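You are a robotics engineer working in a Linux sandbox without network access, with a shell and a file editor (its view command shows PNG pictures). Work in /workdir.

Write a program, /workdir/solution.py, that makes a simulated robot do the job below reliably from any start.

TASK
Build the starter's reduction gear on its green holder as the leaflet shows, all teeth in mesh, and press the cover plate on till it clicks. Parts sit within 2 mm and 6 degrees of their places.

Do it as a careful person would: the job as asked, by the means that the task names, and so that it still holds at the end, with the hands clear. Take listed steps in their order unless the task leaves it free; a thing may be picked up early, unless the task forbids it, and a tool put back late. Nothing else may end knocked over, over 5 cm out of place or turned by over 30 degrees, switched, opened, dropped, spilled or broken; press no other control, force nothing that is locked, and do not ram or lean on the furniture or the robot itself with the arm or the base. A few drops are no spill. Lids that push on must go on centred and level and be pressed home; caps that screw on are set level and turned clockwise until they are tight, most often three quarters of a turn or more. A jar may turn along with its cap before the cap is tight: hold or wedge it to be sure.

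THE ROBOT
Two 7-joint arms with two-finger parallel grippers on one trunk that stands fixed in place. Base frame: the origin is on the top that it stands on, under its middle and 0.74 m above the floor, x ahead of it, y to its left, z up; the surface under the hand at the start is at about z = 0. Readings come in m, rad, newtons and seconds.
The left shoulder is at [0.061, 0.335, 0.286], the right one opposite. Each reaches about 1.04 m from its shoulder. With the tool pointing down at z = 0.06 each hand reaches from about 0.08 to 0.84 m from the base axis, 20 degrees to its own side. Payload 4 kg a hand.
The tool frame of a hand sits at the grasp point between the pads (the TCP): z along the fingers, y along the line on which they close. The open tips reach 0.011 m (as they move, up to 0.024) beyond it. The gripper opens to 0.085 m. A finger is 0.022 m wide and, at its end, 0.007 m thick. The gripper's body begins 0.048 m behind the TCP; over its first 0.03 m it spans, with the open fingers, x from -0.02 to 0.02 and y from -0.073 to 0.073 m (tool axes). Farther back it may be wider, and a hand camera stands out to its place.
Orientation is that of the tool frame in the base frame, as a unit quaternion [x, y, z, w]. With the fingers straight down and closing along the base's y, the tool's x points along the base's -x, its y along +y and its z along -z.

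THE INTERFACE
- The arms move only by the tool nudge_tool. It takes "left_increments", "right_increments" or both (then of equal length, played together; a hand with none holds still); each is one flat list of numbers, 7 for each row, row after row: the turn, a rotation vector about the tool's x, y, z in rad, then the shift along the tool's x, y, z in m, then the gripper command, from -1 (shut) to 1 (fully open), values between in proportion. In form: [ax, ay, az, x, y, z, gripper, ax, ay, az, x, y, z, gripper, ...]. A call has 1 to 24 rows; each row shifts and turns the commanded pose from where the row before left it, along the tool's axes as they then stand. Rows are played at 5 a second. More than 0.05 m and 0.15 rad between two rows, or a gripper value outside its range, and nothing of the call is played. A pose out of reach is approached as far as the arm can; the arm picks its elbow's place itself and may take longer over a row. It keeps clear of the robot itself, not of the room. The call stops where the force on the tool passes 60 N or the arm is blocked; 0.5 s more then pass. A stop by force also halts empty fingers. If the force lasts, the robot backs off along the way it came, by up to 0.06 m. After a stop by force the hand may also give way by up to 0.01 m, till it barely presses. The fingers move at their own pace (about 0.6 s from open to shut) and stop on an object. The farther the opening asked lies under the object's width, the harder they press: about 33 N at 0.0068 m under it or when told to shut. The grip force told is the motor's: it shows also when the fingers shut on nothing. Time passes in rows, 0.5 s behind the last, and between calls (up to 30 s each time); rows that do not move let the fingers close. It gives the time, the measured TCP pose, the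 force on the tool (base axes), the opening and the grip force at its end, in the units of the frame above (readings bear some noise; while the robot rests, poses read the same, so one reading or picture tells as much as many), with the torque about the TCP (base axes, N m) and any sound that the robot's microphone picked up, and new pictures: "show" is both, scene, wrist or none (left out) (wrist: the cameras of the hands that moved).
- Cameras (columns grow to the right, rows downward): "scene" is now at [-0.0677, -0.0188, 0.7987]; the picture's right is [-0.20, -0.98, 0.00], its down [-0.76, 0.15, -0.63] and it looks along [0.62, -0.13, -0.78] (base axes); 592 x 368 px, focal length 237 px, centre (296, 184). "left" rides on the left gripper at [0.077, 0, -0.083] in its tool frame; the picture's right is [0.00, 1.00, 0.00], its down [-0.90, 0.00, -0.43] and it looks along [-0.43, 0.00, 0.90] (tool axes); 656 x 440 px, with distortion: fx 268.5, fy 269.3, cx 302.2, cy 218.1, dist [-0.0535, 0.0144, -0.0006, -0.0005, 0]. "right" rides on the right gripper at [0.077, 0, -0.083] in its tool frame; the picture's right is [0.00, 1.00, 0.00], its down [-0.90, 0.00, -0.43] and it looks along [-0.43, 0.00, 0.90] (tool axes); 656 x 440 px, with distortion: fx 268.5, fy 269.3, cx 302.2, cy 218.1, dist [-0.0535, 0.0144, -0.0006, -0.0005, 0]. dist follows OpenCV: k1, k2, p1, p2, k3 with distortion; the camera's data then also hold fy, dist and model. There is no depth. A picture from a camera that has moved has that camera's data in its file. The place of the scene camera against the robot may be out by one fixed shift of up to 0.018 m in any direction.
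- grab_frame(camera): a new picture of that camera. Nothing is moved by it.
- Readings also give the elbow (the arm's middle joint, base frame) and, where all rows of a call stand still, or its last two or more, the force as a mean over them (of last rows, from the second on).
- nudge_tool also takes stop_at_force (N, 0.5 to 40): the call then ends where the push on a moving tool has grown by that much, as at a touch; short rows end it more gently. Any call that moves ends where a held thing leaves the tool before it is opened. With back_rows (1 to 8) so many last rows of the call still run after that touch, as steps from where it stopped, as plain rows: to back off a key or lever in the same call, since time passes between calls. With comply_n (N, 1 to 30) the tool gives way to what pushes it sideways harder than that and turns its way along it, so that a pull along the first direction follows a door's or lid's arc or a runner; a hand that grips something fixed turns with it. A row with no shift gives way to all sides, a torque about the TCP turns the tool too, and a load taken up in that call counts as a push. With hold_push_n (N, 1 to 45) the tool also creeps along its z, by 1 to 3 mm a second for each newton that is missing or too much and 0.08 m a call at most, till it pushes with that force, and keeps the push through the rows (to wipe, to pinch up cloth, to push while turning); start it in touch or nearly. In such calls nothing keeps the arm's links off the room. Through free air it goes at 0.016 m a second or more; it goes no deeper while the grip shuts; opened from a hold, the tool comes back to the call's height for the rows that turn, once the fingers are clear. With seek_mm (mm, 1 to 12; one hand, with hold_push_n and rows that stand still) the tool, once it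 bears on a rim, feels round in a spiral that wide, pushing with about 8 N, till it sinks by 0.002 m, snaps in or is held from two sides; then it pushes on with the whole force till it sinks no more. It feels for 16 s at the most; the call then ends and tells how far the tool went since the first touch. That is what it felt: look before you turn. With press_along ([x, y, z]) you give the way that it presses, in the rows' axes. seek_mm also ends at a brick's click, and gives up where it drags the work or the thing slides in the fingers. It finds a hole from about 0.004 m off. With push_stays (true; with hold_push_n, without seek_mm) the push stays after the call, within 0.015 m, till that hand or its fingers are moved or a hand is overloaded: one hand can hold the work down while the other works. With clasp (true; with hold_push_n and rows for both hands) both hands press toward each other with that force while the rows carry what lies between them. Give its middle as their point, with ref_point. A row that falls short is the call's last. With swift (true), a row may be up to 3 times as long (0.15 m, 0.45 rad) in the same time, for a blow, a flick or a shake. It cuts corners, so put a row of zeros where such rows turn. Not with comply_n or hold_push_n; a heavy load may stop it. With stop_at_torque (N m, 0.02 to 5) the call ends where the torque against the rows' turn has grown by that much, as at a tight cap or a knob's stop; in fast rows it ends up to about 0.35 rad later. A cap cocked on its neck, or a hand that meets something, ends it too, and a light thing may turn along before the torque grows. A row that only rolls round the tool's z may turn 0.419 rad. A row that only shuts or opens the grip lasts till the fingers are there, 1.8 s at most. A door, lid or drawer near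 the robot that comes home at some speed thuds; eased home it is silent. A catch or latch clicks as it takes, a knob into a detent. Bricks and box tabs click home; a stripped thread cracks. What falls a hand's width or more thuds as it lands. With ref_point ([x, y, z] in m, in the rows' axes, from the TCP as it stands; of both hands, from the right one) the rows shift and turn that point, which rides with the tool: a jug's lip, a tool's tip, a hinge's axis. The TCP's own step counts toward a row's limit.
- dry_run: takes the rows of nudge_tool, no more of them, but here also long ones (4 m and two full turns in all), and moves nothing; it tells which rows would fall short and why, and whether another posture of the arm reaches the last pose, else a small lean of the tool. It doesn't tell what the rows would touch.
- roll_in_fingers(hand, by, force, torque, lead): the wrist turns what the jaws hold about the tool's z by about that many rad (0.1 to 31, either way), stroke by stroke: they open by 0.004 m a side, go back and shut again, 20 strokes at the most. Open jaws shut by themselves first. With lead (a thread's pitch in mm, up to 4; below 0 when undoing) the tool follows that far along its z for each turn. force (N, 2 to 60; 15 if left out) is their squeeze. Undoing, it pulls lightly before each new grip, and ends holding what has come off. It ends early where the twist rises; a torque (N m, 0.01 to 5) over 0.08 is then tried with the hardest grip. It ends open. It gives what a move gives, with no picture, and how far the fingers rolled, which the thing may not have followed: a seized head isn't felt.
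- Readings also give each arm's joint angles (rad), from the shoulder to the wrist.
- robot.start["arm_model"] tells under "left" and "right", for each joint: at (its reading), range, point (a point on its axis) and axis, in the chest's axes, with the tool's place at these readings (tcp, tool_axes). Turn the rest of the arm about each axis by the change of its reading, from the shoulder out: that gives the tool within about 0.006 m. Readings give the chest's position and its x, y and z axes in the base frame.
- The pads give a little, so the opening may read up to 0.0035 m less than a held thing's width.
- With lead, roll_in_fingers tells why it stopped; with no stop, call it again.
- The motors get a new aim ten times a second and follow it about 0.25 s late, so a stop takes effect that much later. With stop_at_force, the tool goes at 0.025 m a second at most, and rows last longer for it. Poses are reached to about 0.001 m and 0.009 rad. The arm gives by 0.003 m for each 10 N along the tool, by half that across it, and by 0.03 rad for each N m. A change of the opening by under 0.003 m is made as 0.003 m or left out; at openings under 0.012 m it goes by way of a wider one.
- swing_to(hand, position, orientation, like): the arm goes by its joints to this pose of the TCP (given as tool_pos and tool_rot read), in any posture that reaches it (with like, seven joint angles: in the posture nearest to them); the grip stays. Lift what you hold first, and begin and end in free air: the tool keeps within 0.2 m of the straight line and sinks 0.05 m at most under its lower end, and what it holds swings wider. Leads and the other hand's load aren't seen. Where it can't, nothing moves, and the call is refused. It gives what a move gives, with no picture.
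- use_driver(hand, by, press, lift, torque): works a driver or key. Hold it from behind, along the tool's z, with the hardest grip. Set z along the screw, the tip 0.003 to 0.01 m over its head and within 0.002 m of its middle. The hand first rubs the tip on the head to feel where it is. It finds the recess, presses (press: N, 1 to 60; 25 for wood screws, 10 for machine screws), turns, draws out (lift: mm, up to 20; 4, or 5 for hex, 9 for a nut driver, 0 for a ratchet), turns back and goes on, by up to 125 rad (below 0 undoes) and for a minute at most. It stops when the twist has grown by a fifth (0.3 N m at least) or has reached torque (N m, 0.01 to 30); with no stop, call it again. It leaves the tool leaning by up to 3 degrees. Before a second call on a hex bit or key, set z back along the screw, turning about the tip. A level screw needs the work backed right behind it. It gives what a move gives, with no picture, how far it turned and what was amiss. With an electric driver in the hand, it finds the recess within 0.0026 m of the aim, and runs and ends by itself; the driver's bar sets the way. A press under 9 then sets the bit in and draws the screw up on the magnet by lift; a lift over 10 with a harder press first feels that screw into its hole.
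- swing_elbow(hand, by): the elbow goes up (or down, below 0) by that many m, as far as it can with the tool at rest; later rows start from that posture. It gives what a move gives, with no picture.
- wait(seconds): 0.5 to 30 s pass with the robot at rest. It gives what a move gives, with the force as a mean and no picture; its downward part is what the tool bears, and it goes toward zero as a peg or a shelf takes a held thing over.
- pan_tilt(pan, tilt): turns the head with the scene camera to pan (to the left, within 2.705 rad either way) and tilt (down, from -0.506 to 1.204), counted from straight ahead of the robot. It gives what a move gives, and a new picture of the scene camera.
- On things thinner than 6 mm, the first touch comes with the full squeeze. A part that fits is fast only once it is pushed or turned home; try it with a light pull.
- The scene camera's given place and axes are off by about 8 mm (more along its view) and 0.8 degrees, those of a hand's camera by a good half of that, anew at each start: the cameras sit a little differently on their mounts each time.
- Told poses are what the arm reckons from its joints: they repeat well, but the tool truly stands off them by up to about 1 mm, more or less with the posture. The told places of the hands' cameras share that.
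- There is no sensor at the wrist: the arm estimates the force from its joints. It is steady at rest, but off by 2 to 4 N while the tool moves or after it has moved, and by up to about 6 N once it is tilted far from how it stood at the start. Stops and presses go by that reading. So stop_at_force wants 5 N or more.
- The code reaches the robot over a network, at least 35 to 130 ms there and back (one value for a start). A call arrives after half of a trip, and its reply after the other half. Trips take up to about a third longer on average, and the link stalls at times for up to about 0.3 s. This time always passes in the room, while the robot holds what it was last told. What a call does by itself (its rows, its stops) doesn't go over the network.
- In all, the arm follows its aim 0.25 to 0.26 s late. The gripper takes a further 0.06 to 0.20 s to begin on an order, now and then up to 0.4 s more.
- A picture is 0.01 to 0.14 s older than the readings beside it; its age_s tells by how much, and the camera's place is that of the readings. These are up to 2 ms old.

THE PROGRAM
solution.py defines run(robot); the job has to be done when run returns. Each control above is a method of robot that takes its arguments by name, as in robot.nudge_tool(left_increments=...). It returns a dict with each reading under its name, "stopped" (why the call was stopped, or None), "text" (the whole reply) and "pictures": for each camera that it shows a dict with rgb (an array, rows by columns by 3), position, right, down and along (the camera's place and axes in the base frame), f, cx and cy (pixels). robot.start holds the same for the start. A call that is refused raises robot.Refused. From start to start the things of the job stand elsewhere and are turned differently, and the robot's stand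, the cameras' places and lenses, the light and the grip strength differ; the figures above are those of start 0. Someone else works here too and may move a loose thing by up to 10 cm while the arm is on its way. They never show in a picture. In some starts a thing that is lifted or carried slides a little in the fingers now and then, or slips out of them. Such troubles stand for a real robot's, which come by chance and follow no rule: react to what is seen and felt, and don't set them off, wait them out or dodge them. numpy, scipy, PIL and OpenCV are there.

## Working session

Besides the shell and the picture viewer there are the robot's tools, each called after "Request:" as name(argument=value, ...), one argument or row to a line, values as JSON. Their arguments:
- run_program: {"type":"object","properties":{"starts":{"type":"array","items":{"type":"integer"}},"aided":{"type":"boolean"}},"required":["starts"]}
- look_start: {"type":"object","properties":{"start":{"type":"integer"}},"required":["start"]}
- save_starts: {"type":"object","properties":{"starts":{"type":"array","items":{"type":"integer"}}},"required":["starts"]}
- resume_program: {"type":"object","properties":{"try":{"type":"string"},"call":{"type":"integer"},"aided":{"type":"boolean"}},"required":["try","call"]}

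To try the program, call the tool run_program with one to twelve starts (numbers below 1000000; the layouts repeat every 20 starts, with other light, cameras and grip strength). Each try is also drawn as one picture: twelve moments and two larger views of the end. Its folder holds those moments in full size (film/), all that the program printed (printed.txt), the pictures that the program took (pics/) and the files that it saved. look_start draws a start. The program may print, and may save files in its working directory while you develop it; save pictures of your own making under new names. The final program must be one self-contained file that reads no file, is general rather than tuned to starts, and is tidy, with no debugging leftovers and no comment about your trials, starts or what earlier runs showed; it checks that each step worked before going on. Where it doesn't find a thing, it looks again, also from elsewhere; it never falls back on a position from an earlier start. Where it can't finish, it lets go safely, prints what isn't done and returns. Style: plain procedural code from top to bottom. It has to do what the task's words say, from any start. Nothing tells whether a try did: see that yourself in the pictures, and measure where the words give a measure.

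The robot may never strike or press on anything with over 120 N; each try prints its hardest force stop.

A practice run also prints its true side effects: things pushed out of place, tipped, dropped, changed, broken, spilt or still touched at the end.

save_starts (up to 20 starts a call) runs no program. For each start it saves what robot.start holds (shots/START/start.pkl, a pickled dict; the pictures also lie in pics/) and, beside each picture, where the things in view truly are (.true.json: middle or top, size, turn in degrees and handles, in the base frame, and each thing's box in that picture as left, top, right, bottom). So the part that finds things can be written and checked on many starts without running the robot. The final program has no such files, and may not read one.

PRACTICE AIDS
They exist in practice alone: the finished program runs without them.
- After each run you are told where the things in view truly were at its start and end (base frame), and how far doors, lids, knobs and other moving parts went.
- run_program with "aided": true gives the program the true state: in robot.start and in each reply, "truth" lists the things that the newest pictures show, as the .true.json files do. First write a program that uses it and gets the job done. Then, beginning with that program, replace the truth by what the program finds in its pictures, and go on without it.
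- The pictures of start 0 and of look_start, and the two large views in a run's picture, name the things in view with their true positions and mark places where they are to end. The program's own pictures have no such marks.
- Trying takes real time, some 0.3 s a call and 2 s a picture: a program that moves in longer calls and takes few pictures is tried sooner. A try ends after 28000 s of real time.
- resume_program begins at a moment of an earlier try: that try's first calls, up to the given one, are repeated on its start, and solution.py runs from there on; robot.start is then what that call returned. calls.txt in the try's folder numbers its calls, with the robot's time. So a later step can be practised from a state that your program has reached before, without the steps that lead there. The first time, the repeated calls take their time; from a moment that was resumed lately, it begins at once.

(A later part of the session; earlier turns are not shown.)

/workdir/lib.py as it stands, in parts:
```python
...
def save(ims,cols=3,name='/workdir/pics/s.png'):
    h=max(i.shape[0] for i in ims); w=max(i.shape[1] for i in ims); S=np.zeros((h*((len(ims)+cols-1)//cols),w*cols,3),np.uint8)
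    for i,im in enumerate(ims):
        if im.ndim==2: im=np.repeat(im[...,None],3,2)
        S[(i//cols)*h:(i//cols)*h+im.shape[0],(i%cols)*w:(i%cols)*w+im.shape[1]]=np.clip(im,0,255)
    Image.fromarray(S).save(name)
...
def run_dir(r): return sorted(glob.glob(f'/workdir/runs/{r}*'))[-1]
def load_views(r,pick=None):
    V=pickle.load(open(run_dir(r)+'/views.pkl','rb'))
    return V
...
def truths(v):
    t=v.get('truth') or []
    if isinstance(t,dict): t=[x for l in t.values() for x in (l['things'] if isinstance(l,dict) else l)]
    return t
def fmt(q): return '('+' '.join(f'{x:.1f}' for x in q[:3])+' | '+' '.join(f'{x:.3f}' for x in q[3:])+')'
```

```bash
cd /workdir && cat src/70_seat.py src/90_run.py; cat dev/log.py dev/resume.py dev/inhand.py; cat lib.py; cat rs.sh lg.sh build.sh
```

```text
# ---------------------------------------------------------------- putting a part into the gear

def gear_place(hand):
    """The gear's axis on the table and the direction of its ear, as this hand reckons them."""
    return holder_for(hand) + state['play']


def homes(hand, kind):
    """The places, all alike, in which the next part of this kind is at home."""
    *axis, floor, ear = gear_place(hand)
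    pocket, pin = (first + built(kind) * TURN / 3 for first in (ear + TURN / 2, state['pin']))
    meshed = pin - (48 * (pin - ear - TURN / 2) - TURN / 2) / 18
    out, yaw, count = {'case': ((0, 0), ear, 1), 'damper': (polar(42.95, pocket), pocket, 2),
                       'ring': ((0, 0), pocket, 3), 'bush': (polar(18.75, pin), 0, 18),
                       'planet': (polar(18.75, pin), meshed, 18)}.get(kind, ((0, 0), 0, 18))
    return [pose(*np.add(axis, out), floor + PARTS[kind]['seat'], yaw + k * TURN / count) for k in range(count)]


def see_gear(hand):
    """Looks down on the gear, and notes how its case and the carrier's pins stand. Gives the picture, or None."""
    state['width'][hand] = OPEN
    view = look_down(hand, state['holder'], state['aim'][hand][3], back=28)
    if view is None:
        return None
    rim = placed(CASE_RIM, [0, 0, PARTS['case']['seat']])
    axis, sure = fit(lambda place: [(view, placed(rim, place))], holder_for(hand), [2, 2, 0.2, 0.03])
    if sure > 0.5:
        state['play'] = (axis - holder_for(hand)) * [0.5, 0.5, 0, 1]
    if built('carrier') and not built('sun'):
        top = np.vstack([threefold(PIN)] + [turned(placed(BUSH, [18.75, 0, 66]), k * TURN / 3) for k in range(built('bush'))])
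        top = placed(top, [0, 0, PARTS['carrier']['seat']])
        yaws = state['pin'] + np.arange(-TURN / 6, TURN / 6, 0.02)
        _, best, _ = match([view], [flattened(placed(top, [0, 0, axis[2], yaw]), view, axis, 90) for yaw in yaws], axis, 30, 0.3)
        place, _ = fit(lambda place: [(view, placed(top, place))], [*axis[:3], yaws[best[100, 100]]], [0.3, 0.3, 0.1, 0.05])
        state['pin'] = place[3]
    return view


def seen_home(hand, kind):
    """How distinctly, from 0 to 1, a picture shows the next part of this kind in its place."""
    view = see_gear(hand)
    if view is None:
        return 0.0
    _, _, distinct, seen = find_edges(view, placed(MARKS[kind], homes(hand, kind)[0]), 2)
    return np.median(distinct[seen]) if seen.any() else 0.0


def insert(hand, kind, q):
    """Lowers the held part, feeling for its hole if need be, as far as the fingers can go with it."""
    part, width = PARTS[kind], state['held']['form']['width']
    clear = 0 if kind == 'case' else floor_of(hand) + RIM + 1 - hand_points(q, width)[:, 2].min()
    drop = max(part['drop'], clear)
    lead = load_points()[np.argmin(moved(load_points(), frame(q))[:, 2])]
    for seek, twist in ((3, 0), (4, 0.12), (5, -0.12)):
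        q = q + pose(0, 0, 0, twist * (kind in ('planet', 'sun')))
        hover = raised(q, part['entry'] + 4)
        move(hand, [hover], step=20)
        trim(hand, hover, 0.45, lead)
        for _ in range(2):
            if not holds(hand):
                return False
            if move(hand, [raised(q, drop)], step=2, stop_at_force=6):
                return True
        bear_down(hand, 8, seek_mm=seek)
        miss = measured(hand) - q
        if miss[2] < drop + 2 and np.hypot(*miss[:2]) < seek + 2:
            return move(hand, [at_height(state['aim'][hand], q[2] + drop)], step=10)
        move(hand, [raised(state['aim'][hand], 20)], step=20)
    return False


def seat(hand, kind):
    """Carries the held part to the gear and lets it go there, once it has entered its place."""
    relation = frame(state['held']['place']) @ frame(state['held']['form']['origin'])
    poses = [wound(hand, place_of(frame(home) @ np.linalg.inv(relation))) for home in homes(hand, kind)]
    for q in sorted(poses, key=lambda q: strain(hand, q) + 0.2 * abs(q[3] - state['aim'][hand][3])):
        if holds(hand) and go(hand, aloft(q), then=[raised(q, PARTS[kind]['drop'])]):
            if insert(hand, kind, q):
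                withdraw(hand, state['held']['form']['width'] + 7, state['aim'][hand][2] + 25)
            return


def press_home(hand, kind):
    """Presses the part down with the finger tips, and tells whether they then rest where its top should be."""
    part = PARTS[kind]
    q = pose(*homes(hand, kind)[0][:2], floor_of(hand) + part['top'] + tip_reach(part['tips']), state['aim'][hand][3])
    state['width'][hand] = part['tips']
    move(hand, [at_height(q, max(state['aim'][hand][2], q[2] + 20))])
    move(hand, [raised(q, 12)], step=8, stop_at_force=8)
    move(hand, [raised(q, -4)], step=2, stop_at_force=7)
    state['heard'] = ''
    for force in part['press']:
        if measured(hand)[2] > q[2] + 1.5 or kind == 'cover' and 'snap' not in state['heard']:
            bear_down(hand, force)
    down = abs(measured(hand)[2] - q[2]) < 1.5
    withdraw(hand, part['tips'])
    return down


def build_in(kind):
    """Gets the next part of this kind into the gear, trying anew where that fails."""
    for _ in range(10):
        fetched = fetch(kind)
        if fetched is None:
            continue
        hand, detour = fetched
        if not detour:
            seat(hand, kind)
        if holds(hand):
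            put_down(hand)
            continue
        last_seen, doubt = state['aim'][hand], 0.78 if state['held'] else 0.5
        if state['held']:
            withdraw(hand, state['width'][hand] + SPARE)
        if np.linalg.norm(last_seen[:2] - state['holder'][:2]) < 70 and press_home(hand, kind) and seen_home(hand, kind) > doubt:
            state['built'].append({'form': STANDING[kind], 'place': homes(hand, kind)[0]})
            return True
        look_about(hand, kind, last_seen)
    return False


# ---------------------------------------------------------------- the job

def begin(robot):
    state.clear()
    state.update({'robot': robot, 'reply': robot.start, 'heard': '', 'mount': {}, 'holder seen by': {}, 'at work': None,
                  'loose': [], 'built': [], 'may lie': {'carrier'}, 'held': None, 'pin': 0.0, 'play': np.zeros(4)})
    state['aim'] = {hand: measured(hand) for hand in HANDS}
    state['width'] = {hand: OPEN for hand in HANDS}


def missing():
    return [kind for kind, part in PARTS.items() for _ in range(part['count'] - built(kind))]


def finish():
    while missing() and build_in(missing()[0]):
        pass
    if state['at work']:
        park(state['at work'])
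    print('Not done, still to be built in: ' + ', '.join(missing()) if missing() else 'The gear is built and its cover clicked on.')


def run(robot):
    begin(robot)
    if not find_holder():
        print('Not done: the green holder is nowhere to be seen, so no part is built in.')
        return
    take_stock()
    finish()


import pickle,time,sys,traceback
np.set_printoptions(suppress=True,precision=2,linewidth=200)
LOG=open('log.txt','w'); VIEWS=[]; CALLS=[0]; LAST=['']; T0=time.time()
def log(*a): print(f"[{CALLS[0]} {state['reply'].get('time',0):.0f}s]",*a,file=LOG,flush=True)
def fmt(q): return '('+' '.join(f'{x:.1f}' for x in q[:3])+' | '+' '.join(f'{x:.3f}' for x in q[3:])+')'
class Counted:
    def __init__(s,r): s.r=r; s.start=r.start; s.Refused=r.Refused
    def __getattr__(s,n):
        f=getattr(s.r,n)
        def g(**k):
            CALLS[0]+=1
            r=f(**k)
            if n=='swing_elbow': print(CALLS[0],'ELBOW',k['hand'],np.array(state['reply'][k['hand']+'_joint angles']),np.array(r[k['hand']+'_joint angles']),1000*(np.array(r[k['hand']+'_tool_pos'])-state['reply'][k['hand']+'_tool_pos']),r['stopped'],r['time']-state['reply']['time'],file=JL,flush=True)
            if n=='dry_run' and 'every row is in reach' not in r['text']:
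                t=r['text'].replace('\n',' '); t=t[t.find('(row')+1:][:40]
                if t!=LAST[0]: log('DRY',r['text'][:170].replace('\n',' '))
                LAST[0]=t
            return r
        return g
def wrap(name,after):
    f=globals()[name]
    def g(*a,**k):
        r=f(*a,**k); after(r,*a,**k); return r
    globals()[name]=g
JL=open('joints.txt','w')
def a_play(r,hand,path,**o):
    m=measured(hand); e=m-path[-1]; rp=state['reply']
    print(CALLS[0],hand[0],sys._getframe(3).f_code.co_name,fmt(m),np.array(rp[hand+'_joint angles']),np.array(rp[hand+'_elbow']),file=JL,flush=True)
    if r or o.get('hold_push_n') or o.get('stop_at_force') or np.abs(e)[:3].max()>2.5 or np.abs(e)[3:].max()>0.03:
        log('  ',sys._getframe(2).f_code.co_name,sys._getframe(3).f_code.co_name,hand[0],fmt(m),'e',fmt(e),'F',rp[hand+'_ft_force'],'w %.1f'%opening(hand),{k:v for k,v in o.items() if k not in('show','press_along')},(r or '')[11:90],rp.get('heard',''))
    elif rp.get('heard'): log('  HEARD',rp['heard'])
wrap('play',a_play)
def a_picture(v,c):
    if c=='scene': return
    v['truth']=state['reply'].get('truth'); v['n']=CALLS[0]
    d={k:x for k,x in v.items() if k not in('tones','tints','clear','past_fingers','rgb')}
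    d.update(png=cv2.imencode('.png',v['rgb'])[1],who=[sys._getframe(i).f_code.co_name for i in range(2,6)],held=state.get('held') and (FORMS.index(next(f for f in FORMS if f is state['held']['form'])) if 0 else [f is state['held']['form'] for f in FORMS].index(True),state['held']['place']),built=len(state['built']))
    VIEWS.append(d)
wrap('picture',a_picture)
def name(t): return t['form']['kind']+('' if t['form'] is STANDING[t['form']['kind']] else '-lying')
def snap():
    ix=lambda t:dict(t,form=[f is t['form'] for f in FORMS].index(True))
    d={k:v for k,v in state.items() if k not in('robot','reply','loose','built','held')}
    d.update(loose=[ix(t) for t in state['loose']],built=[ix(t) for t in state['built']],held=state['held'] and ix(state['held']),calls=CALLS[0])
    pickle.dump(d,open(f'state{CALLS[0]:04d}.pkl','wb'))
def a_stock(r):
    log('STOCK',state['holder seen by'],state.get('block'),state['leaflet']); log('  ',' '.join(f"{name(t)}({t['place'][0]:.0f},{t['place'][1]:.0f}){t['sure']:.2f}" for t in state['loose'])); snap()
wrap('take_stock',a_stock)
wrap('revisit',lambda r,t,v:log(' revisit',name(t),fmt(t['place']),'->',r and (name(r),fmt(r['place']),round(r['sure'],2))))
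wrap('choose_grasp',lambda r,t:log(' choose',name(t),r and (r[0],fmt(r[1]),r[2])))
wrap('refine',lambda r,sh,V,p:sys._getframe(2).f_code.co_name=='grasp' and log('  refine',len(V),fmt(r[0]-p),round(r[1],2)))
wrap('grasp',lambda r,h,q,t,a:log(' grasp',r,'w %.1f'%opening(h),state['held'] and fmt(state['held']['place'])))
def a_gear(v,h):
    if not v: return log(' gear NO VIEW')
    k=missing()[0]; _,_,w,seen=find_edges(v,placed(MARKS[k],homes(h,k)[0]),2); _,_,w2,_=find_edges(dict(v,tones=v['tones']/4),placed(MARKS[k],homes(h,k)[0]),2)
    nx=''
    if len(missing())>1:
        state['built'].append({'form':STANDING[k]}); k2=missing()[0]; _,_,w3,s3=find_edges(dict(v,tones=v['tones']/4),placed(MARKS[k2],homes(h,k2)[0]),2); state['built'].pop(); nx='absent %s %.2f'%(k2,4*np.median(w3[s3]))
    log(' gear',state['play'],'pin %.3f'%state['pin'],k,'mark %.2f seen %.2f'%(4*np.median(w2[seen]),seen.mean()),nx)
wrap('see_gear',a_gear)
wrap('insert',lambda r,h,k,q:log(' insert',r,fmt(measured(h)-q)))
wrap('put_down',lambda r,h:log(' PUT DOWN'))
wrap('look_about',lambda r,h,k,s:log(' ABOUT',fmt(s),' '.join(f"{name(t)}({t['place'][0]:.0f},{t['place'][1]:.0f}){t['sure']:.2f}" for t in state['loose'] if t['form']['kind']==k)))
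wrap('press_home',lambda r,h,k:log(' press',r))
def a_build(r,k): log('BUILT',k,r,'real %.0f'%(time.time()-T0)); snap()
wrap('build_in',a_build)
_run=run
def run(robot):
    try: _run(Counted(robot))
    except Exception: log(traceback.format_exc()); raise
    finally: pickle.dump(VIEWS,open('views.pkl','wb'))

def _resume(robot):
    import glob
    d=pickle.load(open(open('/workdir/resume.txt').read().strip(),'rb')); un=lambda t:dict(t,form=FORMS[t['form']])
    begin(robot); CALLS[0]=d['calls']
    d.pop('axis',0); state.update(d); state.update(loose=[un(t) for t in d['loose']],built=[un(t) for t in d['built']],held=d['held'] and un(d['held']))
    finish()
_run=_resume

_trim=trim
def trim(hand,*a):
    _trim(hand,*a)
    if holds(hand):
        set_fingers(hand,state['width'][hand],show='wrist'); picture(hand)
import glob,json,pickle,sys,time
for _f in sorted(glob.glob('/workdir/src/[0-9]*.py')): exec(compile(open(_f).read(),_f,'exec'))
from PIL import Image
np.set_printoptions(suppress=True,precision=2,linewidth=170)
def save(ims,cols=3,name='/workdir/pics/s.png'):
    h=max(i.shape[0] for i in ims); w=max(i.shape[1] for i in ims); S=np.zeros((h*((len(ims)+cols-1)//cols),w*cols,3),np.uint8)
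    for i,im in enumerate(ims):
        if im.ndim==2: im=np.repeat(im[...,None],3,2)
        S[(i//cols)*h:(i//cols)*h+im.shape[0],(i%cols)*w:(i%cols)*w+im.shape[1]]=np.clip(im,0,255)
    Image.fromarray(S).save(name)
def overlay(v,E,n=300,col=(255,0,0),margin=8,text=''):
    uv=project(v,E[:,:3]); c=(uv.max(0)+uv.min(0))/2
    half=(uv.max(0)-uv.min(0)).max()/2+margin; z=n/(2*half)
    im=cv2.warpAffine(v['rgb'],np.array([[z,0,(half-c[0])*z],[0,z,(half-c[1])*z]]),(n,n),flags=cv2.INTER_CUBIC)
    im=(255*(im/255.)**0.75).astype(np.uint8)
    if col:
        for q in (uv+half-c)*z: cv2.circle(im,(int(q[0]*16),int(q[1]*16)),14,col,-1,cv2.LINE_AA,4)
    cv2.putText(im,text,(2,12),0,0.4,(255,255,0),1)
    return im
def start_views(s):
    state.update(reply=pickle.load(open(f'/workdir/shots/{s}/start.pkl','rb')),mount={})
    return [picture(c) for c in ('scene','left','right')]

def load_survey(s,run=None):
    f=sorted(glob.glob(f'/workdir/runs/{run or "*"}_start{s}/survey.pkl'))[-1]
    d=pickle.load(open(f,'rb')); state.update(d)
    for v in d['views']: v['tones']=cv2.GaussianBlur(16*np.sqrt(v['rgb'].astype(np.float32)+8),(0,0),0.6)
    d['views'][:]=[tinted(v) for v in d['views']]
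    state['holder']=np.mean(list(d['holder seen by'].values()),axis=0)
    th={}
    for v in d['views']:
        t=v.get('truth') or []
        if isinstance(t,dict): t=[x for l in t.values() for x in (l['things'] if isinstance(l,dict) else l)]
        for x in t: th[(x['name'],tuple(np.round(np.array(x['centre'])[:2]*100)))]=x
    return d['views'],list(th.values())
def mosaic(V,c=(280,0),half=480,z=0,cell=1.5):
    ims,ws=[],[]
    for v in V:
        im,w,P=overhead(v,c,half,z,cell); ims.append(im); ws.append(w)
    ims=np.array(ims); ws=np.array(ws)**6
    m=(ims*ws[...,None]).sum(0)/(ws.sum(0)[...,None]+1e-12)
    return np.clip(m**2/256-8,0,255)[::-1,::-1].astype(np.uint8).copy()
def run_dir(r): return sorted(glob.glob(f'/workdir/runs/{r}*'))[-1]
def load_views(r,pick=None):
    V=pickle.load(open(run_dir(r)+'/views.pkl','rb'))
    return V
def full(v):
    v=dict(v); v['rgb']=cv2.imdecode(v['png'],1)
    v['tones']=cv2.GaussianBlur(16*np.sqrt(v['rgb'].astype(np.float32)+8),(0,0),0.6)
    state['held']=v['held'] and {'form':FORMS[v['held'][0]],'place':v['held'][1]}
    return tinted(masked(v))
def load_state(r,n=None):
    state['may lie']=set(PARTS)
    f=sorted(glob.glob(run_dir(r)+'/state*.pkl'))
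    f=f[0] if n is None else [x for x in f if int(x[-8:-4])<=n][-1]
    d=pickle.load(open(f,'rb')); un=lambda t:dict(t,form=FORMS[t['form']])
    state.update(d); state.update(loose=[un(t) for t in d['loose']],built=[un(t) for t in d['built']],held=d['held'] and un(d['held']))
def truths(v):
    t=v.get('truth') or []
    if isinstance(t,dict): t=[x for l in t.values() for x in (l['things'] if isinstance(l,dict) else l)]
    return t
def fmt(q): return '('+' '.join(f'{x:.1f}' for x in q[:3])+' | '+' '.join(f'{x:.3f}' for x in q[3:])+')'
#!/bin/bash
# rs.sh RUN CALL [hooks]: build for resuming
ls /workdir/runs/$1*/state$(printf %04d $2).pkl > /workdir/resume.txt && cat /workdir/resume.txt && shift 2 && /workdir/build.sh log resume "$@"
#!/bin/bash
# lg.sh RUN FROM TO [pattern to drop]
awk -v a=${2:-0} -v b=${3:-99999} '{n=substr($1,2)+0; if(n>=a&&n<=b)print}' /workdir/runs/$1/log.txt | grep -v "${4:-zzzz}" | sed "s/np.float64//; s/ -\?0.000 -\?0.000)/)/g; s/{'stop_at_force': \([0-9]*\)}/sf\1/; s/row [0-9]* (\(left\|right\) hand)://; s/the force on the tool changed by as much.*/TOUCH/; s/ [0-9]*s\] */] /; s/'//g" | cut -c1-${W:-190}
#!/bin/bash
cd /workdir
cat src/[0-9]*.py > solution.py
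for f in "$@"; do cat dev/$f.py >> solution.py; done
python -c "import ast;ast.parse(open('solution.py').read())" && wc -l solution.py
```

```bash
cd /workdir && ls runs/ | tail -16; ls runs/029_start1 runs/029_start1/film; nproc; free -g | head -2
```

```text
026_start9
027_start0
028_start3
028_start9
029_start1
029_start12
029_start14
029_start17
029_start18
029_start2
029_start3
029_start4
029_start5
029_start6
029_start7
029_start8
runs/029_start1:
calls.txt
film
film.png
joints.txt
log.txt
pics
printed.txt
solution.py
state0048.pkl
state0075.pkl
state0104.pkl
state0129.pkl
state0154.pkl
state0179.pkl
state0204.pkl
state0230.pkl
state0256.pkl
state0290.pkl
state0318.pkl
state0347.pkl
state0380.pkl
state0444.pkl
state0491.pkl
state0538.pkl
state0587.pkl
state0644.pkl
state0703.pkl
state0750.pkl
state0807.pkl
state0867.pkl
state0878.pkl
views.pkl

runs/029_start1/film:
00_0s.png
01_39s.png
02_93s.png
03_168s.png
04_262s.png
05_366s.png
06_577s.png
07_795s.png
08_980s.png
09_1154s.png
10_1444s.png
11_1668s.png
2
               total        used        free      shared  buff/cache   available
Mem:               3           0           3           0           0           3
```

```bash
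cd /workdir && W=200 ./lg.sh 029_start1 370 470 | head -70
```

```text
[372] move press_home l (349.5 -57.2 126.4 | 2.093 0.002 -0.001) e (-0.3 0.5 -0.7 | -0.002 0.002 -0.001) F [-0.4, 3.0, 2.0] w 0.0 sf8  
[373] move press_home l (349.9 -58.1 114.3 | 2.093 0.003 -0.002) e (0.1 -0.4 3.2 | -0.002 0.003 -0.002) F [-0.9, 1.2, 7.0] w 0.0 sf7  
[374] move press_home l (350.0 -58.6 114.1 | 2.099 -0.001 0.005) e (0.2 -0.9 3.0 | 0.004 -0.001 0.005) F [-2.2, 0.2, 12.1] w 0.0 sf7  
[375] move press_home l (350.0 -58.8 113.8 | 2.094 0.005 0.001) e (0.2 -1.1 2.7 | -0.000 0.005 0.001) F [-1.7, 1.1, 18.1] w 0.0 sf7  
[377] move withdraw l (349.5 -56.4 126.3 | 2.094 -0.002 0.001) e (-0.5 2.4 -8.7 | -0.000 -0.007 -0.000) F [0.6, -1.2, 1.8] w 0.0 {}  
[378] press True
[380] gear [-0.09 -0.2  -0.    0.01] pin 0.088 planet mark 2.59 seen 1.00 absent sun 1.04
[380] BUILT planet True real 1202
[381] choose sun (left, (461.3 160.0 108.9 | 2.094), 0)
[383] revisit sun (461.3 160.0 -0.6 | 0.000) -> (sun, (462.0 160.2 -0.4 | 0.000), (0.88))
[384] choose sun (left, (462.0 160.2 109.1 | 2.094), 0)
[387] move grasp l (461.4 160.2 139.1 | 2.094 -0.001 -0.002) e (-0.6 0.0 -0.0 | -0.000 -0.001 -0.002) F [1.1, -0.7, 2.6] w 24.2 sf12  
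[387] refine 1 (0.0 -0.2 0.1 | 0.000) 0.82
[387] refine 2 (-0.0 -0.0 -0.2 | 0.000) 0.84
[388] move grasp l (461.9 159.9 109.1 | 2.094 -0.001 -0.002) e (-0.1 -0.3 0.1 | -0.000 -0.001 -0.002) F [-1.0, 0.7, 1.8] w 24.2 sf9  
[391] move grasp l (461.7 159.9 161.1 | 2.094 -0.001 -0.002) e (-0.3 -0.3 0.3 | -0.000 -0.001 -0.002) F [0.0, 0.4, 1.5] w 3.9 {}  the held thing left the tool; the commanded pose is now the  
[391] grasp None w 3.9 (0.2 0.0 -109.7 | -2.094 -0.000 -0.001)
[398] ABOUT (461.7 159.9 161.1 | 2.094 -0.001 -0.002) 
[444] STOCK {left: array([356.94, -40.04,  -0.6 ,   0.  ]), right: array([357.35, -40.16,  -0.67,  -0.  ])} [463.35 199.99   0.     1.56] [524.85 -18.02   0.    -0.08]
[444] cover(409,-369)0.82
```

View /workdir/runs/029_start1/film.png

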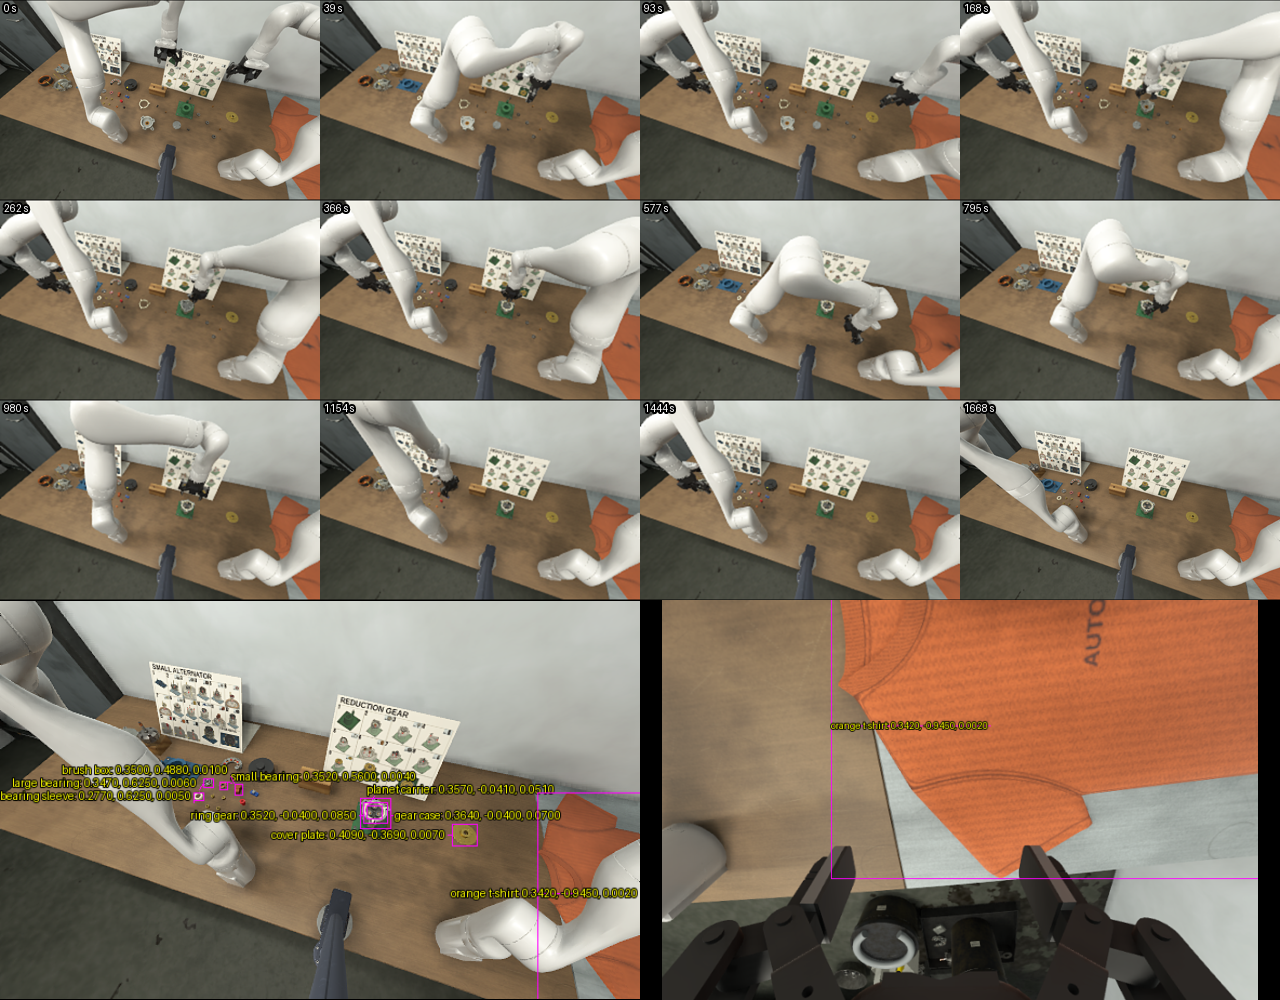

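```bash
cd /workdir && cat > t20.py <<'E'
from lib import *
r=sys.argv[1]; a,b=int(sys.argv[2]),int(sys.argv[3])
V=[v for v in load_views(r) if a<=v['n']<=b]
ims=[]
for v in V:
    im=cv2.imdecode(v['png'],1); cv2.putText(im,f"{v['n']} {v['who'][1]} {fmt(v['tool'])}",(2,14),0,0.45,(255,255,0),1); ims.append(im)
    if len(sys.argv)>4:
        for t in truths(v):
            if sys.argv[4] in t['name']: print(v['n'],t)
save(ims[:6],2)
E
python t20.py 029_start1 385 400 sun
```

```text
Traceback (most recent call last):
  File "/workdir/t20.py", line 10, in <module>
    save(ims[:6],2)
    ~~~~^^^^^^^^^^^
  File "/workdir/lib.py", line 6, in save
    h=max(i.shape[0] for i in ims); w=max(i.shape[1] for i in ims); S=np.zeros((h*((len(ims)+cols-1)//cols),w*cols,3),np.uint8)
ValueError: max() iterable argument is empty
```

```bash
cd /workdir && python -c "
from lib import *
V=load_views('029_start1')
print(len(V),[v['n'] for v in V][-30:], run_dir('029_start1'))
"
```

```text
63 [174, 177, 181, 189, 201, 204, 206, 208, 211, 213, 216, 219, 221, 224, 227, 230, 232, 235, 238, 241, 244, 247, 250, 253, 256, 259, 262, 265, 268, 271] /workdir/runs/029_start18
```

```bash
cd /workdir && sed -i "s|def run_dir(r): return sorted(glob.glob(f'/workdir/runs/{r}\*'))\[-1\]|def run_dir(r): return (glob.glob(f'/workdir/runs/{r}') or sorted(glob.glob(f'/workdir/runs/{r}*')))[-1]|" lib.py && grep -n run_dir lib.py | head -1; python t20.py 029_start1 385 400 sun
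```

```text
43:def run_dir(r): return (glob.glob(f'/workdir/runs/{r}') or sorted(glob.glob(f'/workdir/runs/{r}*')))[-1]
387 {'name': 'sun gear', 'centre': [0.462, 0.161, 0.08], 'size': [0.017, 0.017, 0.042], 'yaw': -91.0, 'tilt': 0, 'foot_top_z': [0.059, 0.101]}
395 {'name': 'sun gear', 'centre': [0.501, 0.226, 0.008], 'size': [0.017, 0.017, 0.042], 'yaw': -34.0, 'tilt': 96, 'foot_top_z': [-0.005, 0.021]}
398 {'name': 'sun gear', 'centre': [0.501, 0.226, 0.008], 'size': [0.017, 0.017, 0.042], 'yaw': -34.0, 'tilt': 96, 'foot_top_z': [-0.005, 0.021]}
```

View /workdir/pics/s.png

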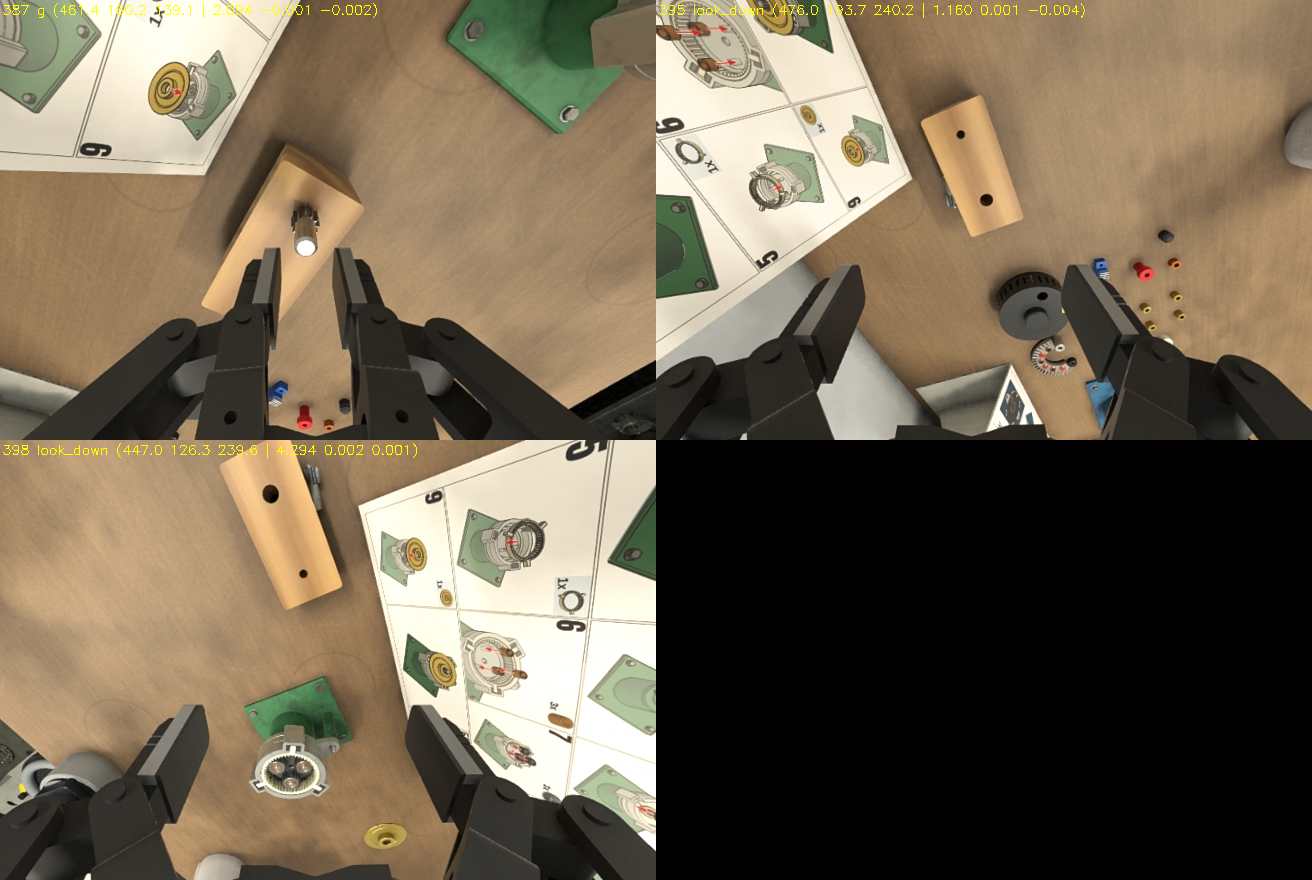

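```bash
cd /workdir && for s in 5 12 8 18; do echo == $s; grep -n "left the tool\|HEARD\|ABOUT\|PUT DOWN" runs/029_start$s/log.txt | cut -d: -f2- | sed 's/ e (.*) F/ F/' | cut -c1-170 | head -14; done; for s in 1 2 3 4 5 6 7 8 12 14 17 18; do echo -n "$s: "; tail -1 runs/029_start$s/log.txt | cut -c1-80; done
```

```text
== 5
[59 143s]    move grasp r (234.9 108.3 156.3 | -1.797 0.006 -0.001) F [0.1, -1.6, -0.4] w 0.0 {} row 5 (right hand): the held thing left the tool; the commanded pose is n
[66 156s]  ABOUT (234.9 108.3 156.3 | -1.797 0.006 -0.001) case(248,112)0.90
[155 284s]    move go r (418.9 18.0 143.4 | -0.909 -0.000 0.004) F [0.1, -0.9, 0.2] w 0.0 {} row 4 (right hand): the held thing left the tool; the commanded pose is now t
[164 301s]  ABOUT (418.9 18.0 143.4 | -0.909 -0.000 0.004) damper(226,-115)0.63 damper(110,298)0.56 damper(454,-14)0.76 damper(469,251)0.60
[369 624s]    move go r (297.4 13.5 140.9 | -3.034 -0.002 0.008) F [-0.2, -1.2, -0.6] w 16.0 {} row 7 (right hand): the held thing left the tool; the commanded pose is no
[383 648s]  ABOUT (297.4 13.5 140.9 | -3.034 -0.002 0.008) planet(102,21)0.51 planet(369,14)0.48 planet(324,-61)0.46
[391 670s]  ABOUT (368.7 14.4 5.3 | 0.000 0.000 0.000) planet(102,21)0.51 planet(324,-61)0.46
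[453 759s]  ABOUT (323.8 -59.3 -0.7 | 0.043 0.000 0.000) planet(431,214)0.66 planet(324,-58)0.58
[464 788s]  ABOUT (431.0 213.8 62.3 | 0.000 0.000 0.000) planet(324,-58)0.58
[524 897s]  PUT DOWN
== 12
[342 586s]    move grasp l (174.7 -341.1 38.5 | 1.115 0.603 -0.004) F [-0.5, 1.5, 2.4] w 13.2 {} row 4 (left hand): the held thing left the tool; the commanded pose is no
[345 590s]  ABOUT (174.5 -340.9 140.4 | 1.115 0.601 -0.001) planet(328,69)0.77
[503 764s]   HEARD thud
[504 765s]  PUT DOWN
[573 893s]  PUT DOWN
[654 1011s]    move withdraw l (257.2 -40.7 137.1 | 1.049 -0.001 0.006) F [0.1, -1.5, 1.0] w 18.0 {} row 2 (left hand): the held thing left the tool; the commanded pose i
== 8
[90 186s]  PUT DOWN
[226 374s]  PUT DOWN
[239 393s]    move go r (307.3 9.7 134.6 | -2.087 -0.000 -0.007) F [-1.2, -0.6, -0.4] w 62.8 {} row 10 (right hand): the held thing left the tool; the commanded pose is n
[254 417s]  ABOUT (307.3 9.7 134.6 | -2.087 -0.000 -0.007) 
== 18
[100 203s]  PUT DOWN
[167 300s]    move go l (215.7 -66.0 143.7 | 1.825 -0.000 0.003) F [0.3, 0.2, 0.2] w 0.0 {} row 5 (left hand): the held thing left the tool; the commanded pose is now the
[174 313s]  ABOUT (215.7 -66.0 143.7 | 1.825 -0.000 0.003) damper(531,450)0.62 damper(146,-158)0.69
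[204 364s]  ABOUT (336.2 84.0 141.6 | 1.845 0.001 0.001) damper(531,450)0.62 damper(564,227)0.66
[211 384s]  ABOUT (564.1 227.3 -0.8 | 0.797 0.000 0.000) damper(531,450)0.62 damper(486,58)0.67
[219 406s]  ABOUT (485.6 58.1 -0.7 | 1.006 0.000 0.000) damper(531,450)0.62 damper(626,262)0.65
[227 428s]  ABOUT (626.2 262.3 -0.8 | 2.604 0.000 0.000) damper(531,450)0.62 damper(602,393)0.54
[235 447s]  ABOUT (531.4 450.1 -0.8 | 1.018 0.000 0.000) damper(602,393)0.54 damper(538,455)0.74
[244 468s]  ABOUT (538.2 454.7 -0.8 | 0.170 0.000 0.000) damper(602,393)0.54 damper(531,453)0.78
[253 489s]  ABOUT (531.5 452.5 -0.8 | 3.112 0.000 0.000) damper(602,393)0.54 damper(538,455)0.74
[262 510s]  ABOUT (538.1 455.2 -0.8 | 0.025 0.000 0.000) damper(602,393)0.54 damper(538,455)0.75
[271 531s]  ABOUT (538.0 454.7 -0.8 | 0.547 0.000 0.000) damper(602,393)0.54 damper(532,453)0.74
1: [878 1654s] BUILT sun False real 2837
2: [268 514s] BUILT damper False real 907
3: [515 838s] BUILT cover True real 1402
4: [480 787s] BUILT cover True real 1326
5: [604 1008s] BUILT cover True real 1731
6: [904 378s] BUILT ring False real 1103
7: [494 797s] BUILT cover True real 1369
8: [622 1091s] BUILT ring False real 1728
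12: [656 1013s] BUILT cover True real 1688
14: [455 732s] BUILT cover True real 1347
17: [422 687s] BUILT cover True real 1253
18: [271 531s] BUILT damper False real 889
```

```bash
cd /workdir && cat t8.py; cat dev/drops.py; for s in 5 12; do python t8.py 029_start$s 2>&1 | tail -20; done
```

```text
from lib import *
NAME={'case':'gear case','carrier':'planet carrier','damper':'gear damper','ring':'ring gear','bush':'planet bush','planet':'planet gear','sun':'sun gear','cover':'cover plate'}
MID={'case':(6.8,0,22),'carrier':(0,0,40),'damper':(0,0,7),'ring':(0,0,7),'bush':(0,0,6),'planet':(0,0,6),'sun':(0,0,80),'cover':(0,0,6.5)}
if __name__=='__main__':
  for r in sys.argv[1:]:
    V=pickle.load(open(f'runs/{r}/views.pkl','rb')); print(r)
    for v in V:
        if not v['held']: continue
        sh=FORMS[v['held'][0]]; k=sh['kind']
        exp=moved(np.array(MID[k]),frame(v['tool'])@frame(v['held'][1])@frame(sh['origin']))
        ts=[t for t in truths(v) if t['name']==NAME[k]]
        if not ts: print(v['n'],k,'none'); continue
        t=min(ts,key=lambda t:np.linalg.norm(np.array(t['centre'])*1000-exp))
        d=(np.array(t['centre'])*1000-exp)@frame(v['tool'])[:3,:3]
        print('  ',v['n'],k,np.round(d,1),'tilt',t['tilt'],'w %.1f'%v['width'])

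def finish():
    import json
    rng=np.random.default_rng(1)
    for kind in ['case','case','case','ring','ring','cover','cover','carrier','sun','damper','damper','damper','damper','damper','bush','bush','bush','bush','bush','planet','planet','planet','planet']:
        if not any(t['form']['kind']==kind for t in state['loose']): continue
        f=fetch(kind)
        if not f: log('NOFETCH',kind); continue
        hand=f[0]; shape=state['held']['form']; at=state['aim'][hand].copy()
        state['width'][hand]=shape['width']+3
        play(hand,[at,at+pose(0,15,0),at+pose(0,30,0),at+pose(0,45,0),at+pose(0,45,0)]); state['aim'][hand]=at+pose(0,45,0)
        state['held']=None; state['width'][hand]=OPEN
        v=look_down(hand,at,at[3],240,60)
        t=v['truth']
        if isinstance(t,dict): t=[x for l in t.values() for x in (l['things'] if isinstance(l,dict) else l)]
        key={'case':'gear case','carrier':'planet carrier','damper':'gear damper','ring':'ring gear','bush':'planet bush','planet':'planet gear','sun':'sun gear','cover':'cover plate'}[kind]
        t=[x for x in t if x['name']==key]
        if not t: log('DROP',kind,'not in view'); continue
        x=min(t,key=lambda x:np.linalg.norm(np.array(x['centre'][:2])*1000-at[:2]))
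        log('DROP',kind,fmt(at),x)
        if x['tilt']<5: state['loose'].append({'form':shape,'place':pose(*(np.array(x['centre'][:2])*1000),0),'sure':1.2})
029_start5
   82 case [-0.6  0.6  0.5] tilt 0 w 8.0
   107 carrier [-0.1  0.2  0.8] tilt 0 w 52.1
   132 damper [0.1 0.1 1.5] tilt 3 w 8.4
   179 damper [-0.7  0.4  0.4] tilt 0 w 8.0
   207 damper [ 0.4 -0.5  2. ] tilt 2 w 8.4
   232 ring [ 1.7 -4.4  1.9] tilt 1 w 70.5
   261 bush [ 0.2 -0.2  1.8] tilt 0 w 10.8
   292 bush [-0.  -0.5  0.8] tilt 1 w 10.8
   318 bush [0.2 0.  1. ] tilt 1 w 10.8
   343 planet [ 0.2 -0.4  1. ] tilt 0 w 24.3
   418 planet [-0.  -0.3  1. ] tilt 0 w 24.3
   539 planet [ 0.3 -0.1  1.1] tilt 0 w 24.3
   565 sun [ 0.3 -0.   1.5] tilt 0 w 11.6
   591 cover [0.1 0.1 2.4] tilt 0 w 31.9
029_start12
   67 case [0.8 0.1 0.9] tilt 0 w 7.9
   95 carrier [0.1 0.3 0.3] tilt 0 w 51.9
   121 damper [-0.1  0.1 -1.2] tilt 0 w 7.9
   151 damper [1.4 0.1 0.3] tilt 4 w 8.4
   177 damper [0.6 0.7 0.6] tilt 0 w 7.9
   208 ring [ 5.  -0.1  0.9] tilt 0 w 70.4
   234 bush [-0.6  0.3  0.3] tilt 1 w 10.8
   260 bush [ 0.3 -0.   1.4] tilt 2 w 10.8
   291 bush [ 1.2 -0.3  0. ] tilt 1 w 10.8
   317 planet [0.6 1.  1. ] tilt 1 w 24.4
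   361 planet [-0.7  0.8  0.1] tilt 0 w 24.4
   591 planet [0.2 1.2 0.1] tilt 0 w 24.4
   619 sun [-0.4  1.   0.2] tilt 0 w 12.1
   644 cover [-1.2  0.3  2.5] tilt 0 w 31.7
```

```bash
cd /workdir && W=230 ./lg.sh 029_start6 170 330 | head -40; W=200 ./lg.sh 029_start2 100 160 | head -20
```

```text
[172] move insert l (378.4 -2.9 117.4 | 2.622 0.001 -0.002) e (0.3 -0.3 1.3 | 0.003 0.000 -0.002) F [-0.4, 0.7, 1.2] w 8.4 sf6  
[172] insert True (0.3 -0.3 7.8 | 0.003 0.000 -0.002)
[176] move press_home l (378.3 -2.9 126.7 | 2.613 0.001 -0.002) e (-0.1 -0.2 -0.2 | -0.004 0.001 -0.002) F [-1.1, -1.3, 0.2] w 0.0 sf8  
[177] move press_home l (378.6 -3.4 115.4 | 2.613 0.001 -0.002) e (0.2 -0.7 4.5 | -0.004 0.001 -0.002) F [0.3, -1.3, 2.0] w 0.0 sf7  TOUCH
[179] press True
[181] gear [ 0.33 -0.1   0.   -0.  ] pin 0.350 damper mark 2.55 seen 1.00 absent ring 0.24
[181] BUILT damper True real 699
[185] choose ring (right, (171.2 293.4 23.9 | -3.580), 0)
[189] revisit ring (171.2 293.4 -0.8 | 1.656) -> (ring, (169.8 294.0 -0.2 | 1.661), (0.95))
[190] choose ring (right, (169.8 294.0 24.6 | -3.575), 0)
[193] move grasp r (170.4 294.4 43.8 | -3.569 -0.002 0.002) e (0.6 0.4 -0.3 | 0.006 -0.002 0.002) F [-0.3, -1.7, -1.8] w 82.1 sf12  
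[193] refine 1 (0.9 -0.3 -0.4 | 0.001) 0.85
[193] refine 2 (0.1 0.1 -1.1 | 0.001) 0.82
[194] move grasp r (170.4 293.6 23.6 | -3.569 -0.002 0.002) e (0.4 -0.5 0.1 | 0.005 -0.002 0.002) F [-0.7, -1.0, -0.8] w 82.5 sf9  
[197] move grasp r (170.3 293.4 130.6 | -3.571 0.001 -0.004) e (0.3 -0.7 -4.7 | 0.003 0.001 -0.004) F [-0.8, -1.2, -1.3] w 70.3 {}  
[198] move grasp r (170.1 293.4 130.1 | -3.569 0.001 -0.004) e (0.1 -0.7 -5.2 | 0.005 0.001 -0.004) F [-0.8, -1.1, -1.3] w 70.3 {}  
[199] move grasp r (170.1 293.5 130.2 | -3.569 0.001 -0.004) e (0.1 -0.6 -5.1 | 0.005 0.001 -0.004) F [-0.8, -1.2, -1.5] w 70.3 {}  
[199] grasp None w 70.3 (-0.3 -0.0 -25.3 | -1.047)
[200] DRY right hand would fall short: row 1 (row 1: the arm would meet the other arm; short by 0.005 m and 0.0 rad; another posture of the arm reaches the last pose)
[206] move put_down r (170.1 293.5 130.1 | -3.569 0.001 -0.004) e (0.0 0.0 -5.4 | 0.000) F [-0.9, -1.1, -1.5] w 70.3 {}  
[207] move put_down r (170.1 293.5 130.1 | -3.569 0.001 -0.004) e (0.0 0.0 -5.4 | 0.000) F [-0.8, -1.2, -1.4] w 70.3 {}  
[208] move put_down r (170.1 293.5 130.1 | -3.569 0.001 -0.004) e (0.0 0.0 -5.4 | 0.000) F [-0.7, -1.1, -1.5] w 70.3 {}  
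[289] HEARD thud
[290] move withdraw r (170.2 293.5 130.1 | -3.577 0.001 -0.006) e (0.1 0.0 -20.0 | -0.008 -0.000 -0.002) F [-0.7, -1.2, -1.3] w 82.8 {}  
[291] move withdraw r (170.2 293.5 130.1 | -3.577 0.001 -0.006) e (0.1 0.0 -20.0 | -0.008 -0.000 -0.002) F [-0.8, -1.3, -1.4] w 82.8 {}  
[292] move withdraw r (170.2 293.5 130.1 | -3.577 0.001 -0.006) e (0.1 0.0 -20.0 | -0.008 -0.000 -0.002) F [-0.7, -1.3, -1.4] w 82.8 {}  
[292] PUT DOWN
[101] move press_home r (306.7 10.3 111.8 | -3.838 0.004 0.001) e (-0.4 0.3 0.0 | 0.001 0.004 0.001) F [-1.3, 0.3, 1.4] w 0.0 sf8  
[102] move press_home r (306.8 10.8 100.2 | -3.839 0.004 -0.001) e (-0.3 0.8 4.4 | -0.001 0.004 -0.001) F [-0.2, -0.1, 2.2] w 0.0 sf7  TOUCH
[104] press True
[106] gear [-0.12 -0.26  0.   -0.01] pin 0.000 carrier mark 4.00 seen 1.00 absent damper 0.34
[106] BUILT carrier True real 530
[106] choose damper None
[108] revisit damper (275.6 102.9 -1.4 | 2.146) -> (damper, (275.3 102.9 -1.4 | 2.155), (0.87))
[108] choose damper None
[110] revisit damper (275.3 102.9 -1.4 | 2.155) -> (damper, (275.2 102.9 -1.4 | 2.141), (0.87))
[110] choose damper None
[112] revisit damper (275.2 102.9 -1.4 | 2.141) -> (damper, (275.2 102.9 -1.4 | 2.147), (0.87))
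[112] choose damper None
[114] revisit damper (275.2 102.9 -1.4 | 2.147) -> (damper, (275.2 102.9 -1.4 | 2.139), (0.86))
[114] choose damper None
[115] choose damper (right, (178.4 -89.4 32.3 | -1.767), 0)
[117] revisit damper (178.4 -89.4 -0.6 | 2.945) -> (damper, (177.8 -88.7 -1.4 | 2.960), (0.8))
[118] choose damper (right, (177.8 -88.7 31.6 | -1.752), 0)
[121] move grasp r (177.7 -88.5 51.4 | -1.751 0.002 0.001) e (-0.1 0.2 0.3 | 0.002 0.002 0.001) F [-0.5, -1.1, 0.8] w 19.9 sf12  
[121] refine 1 (-0.2 0.4 0.1 | 0.001) 0.89
[121] refine 2 (-0.2 0.1 -0.1 | 0.003) 0.81
```

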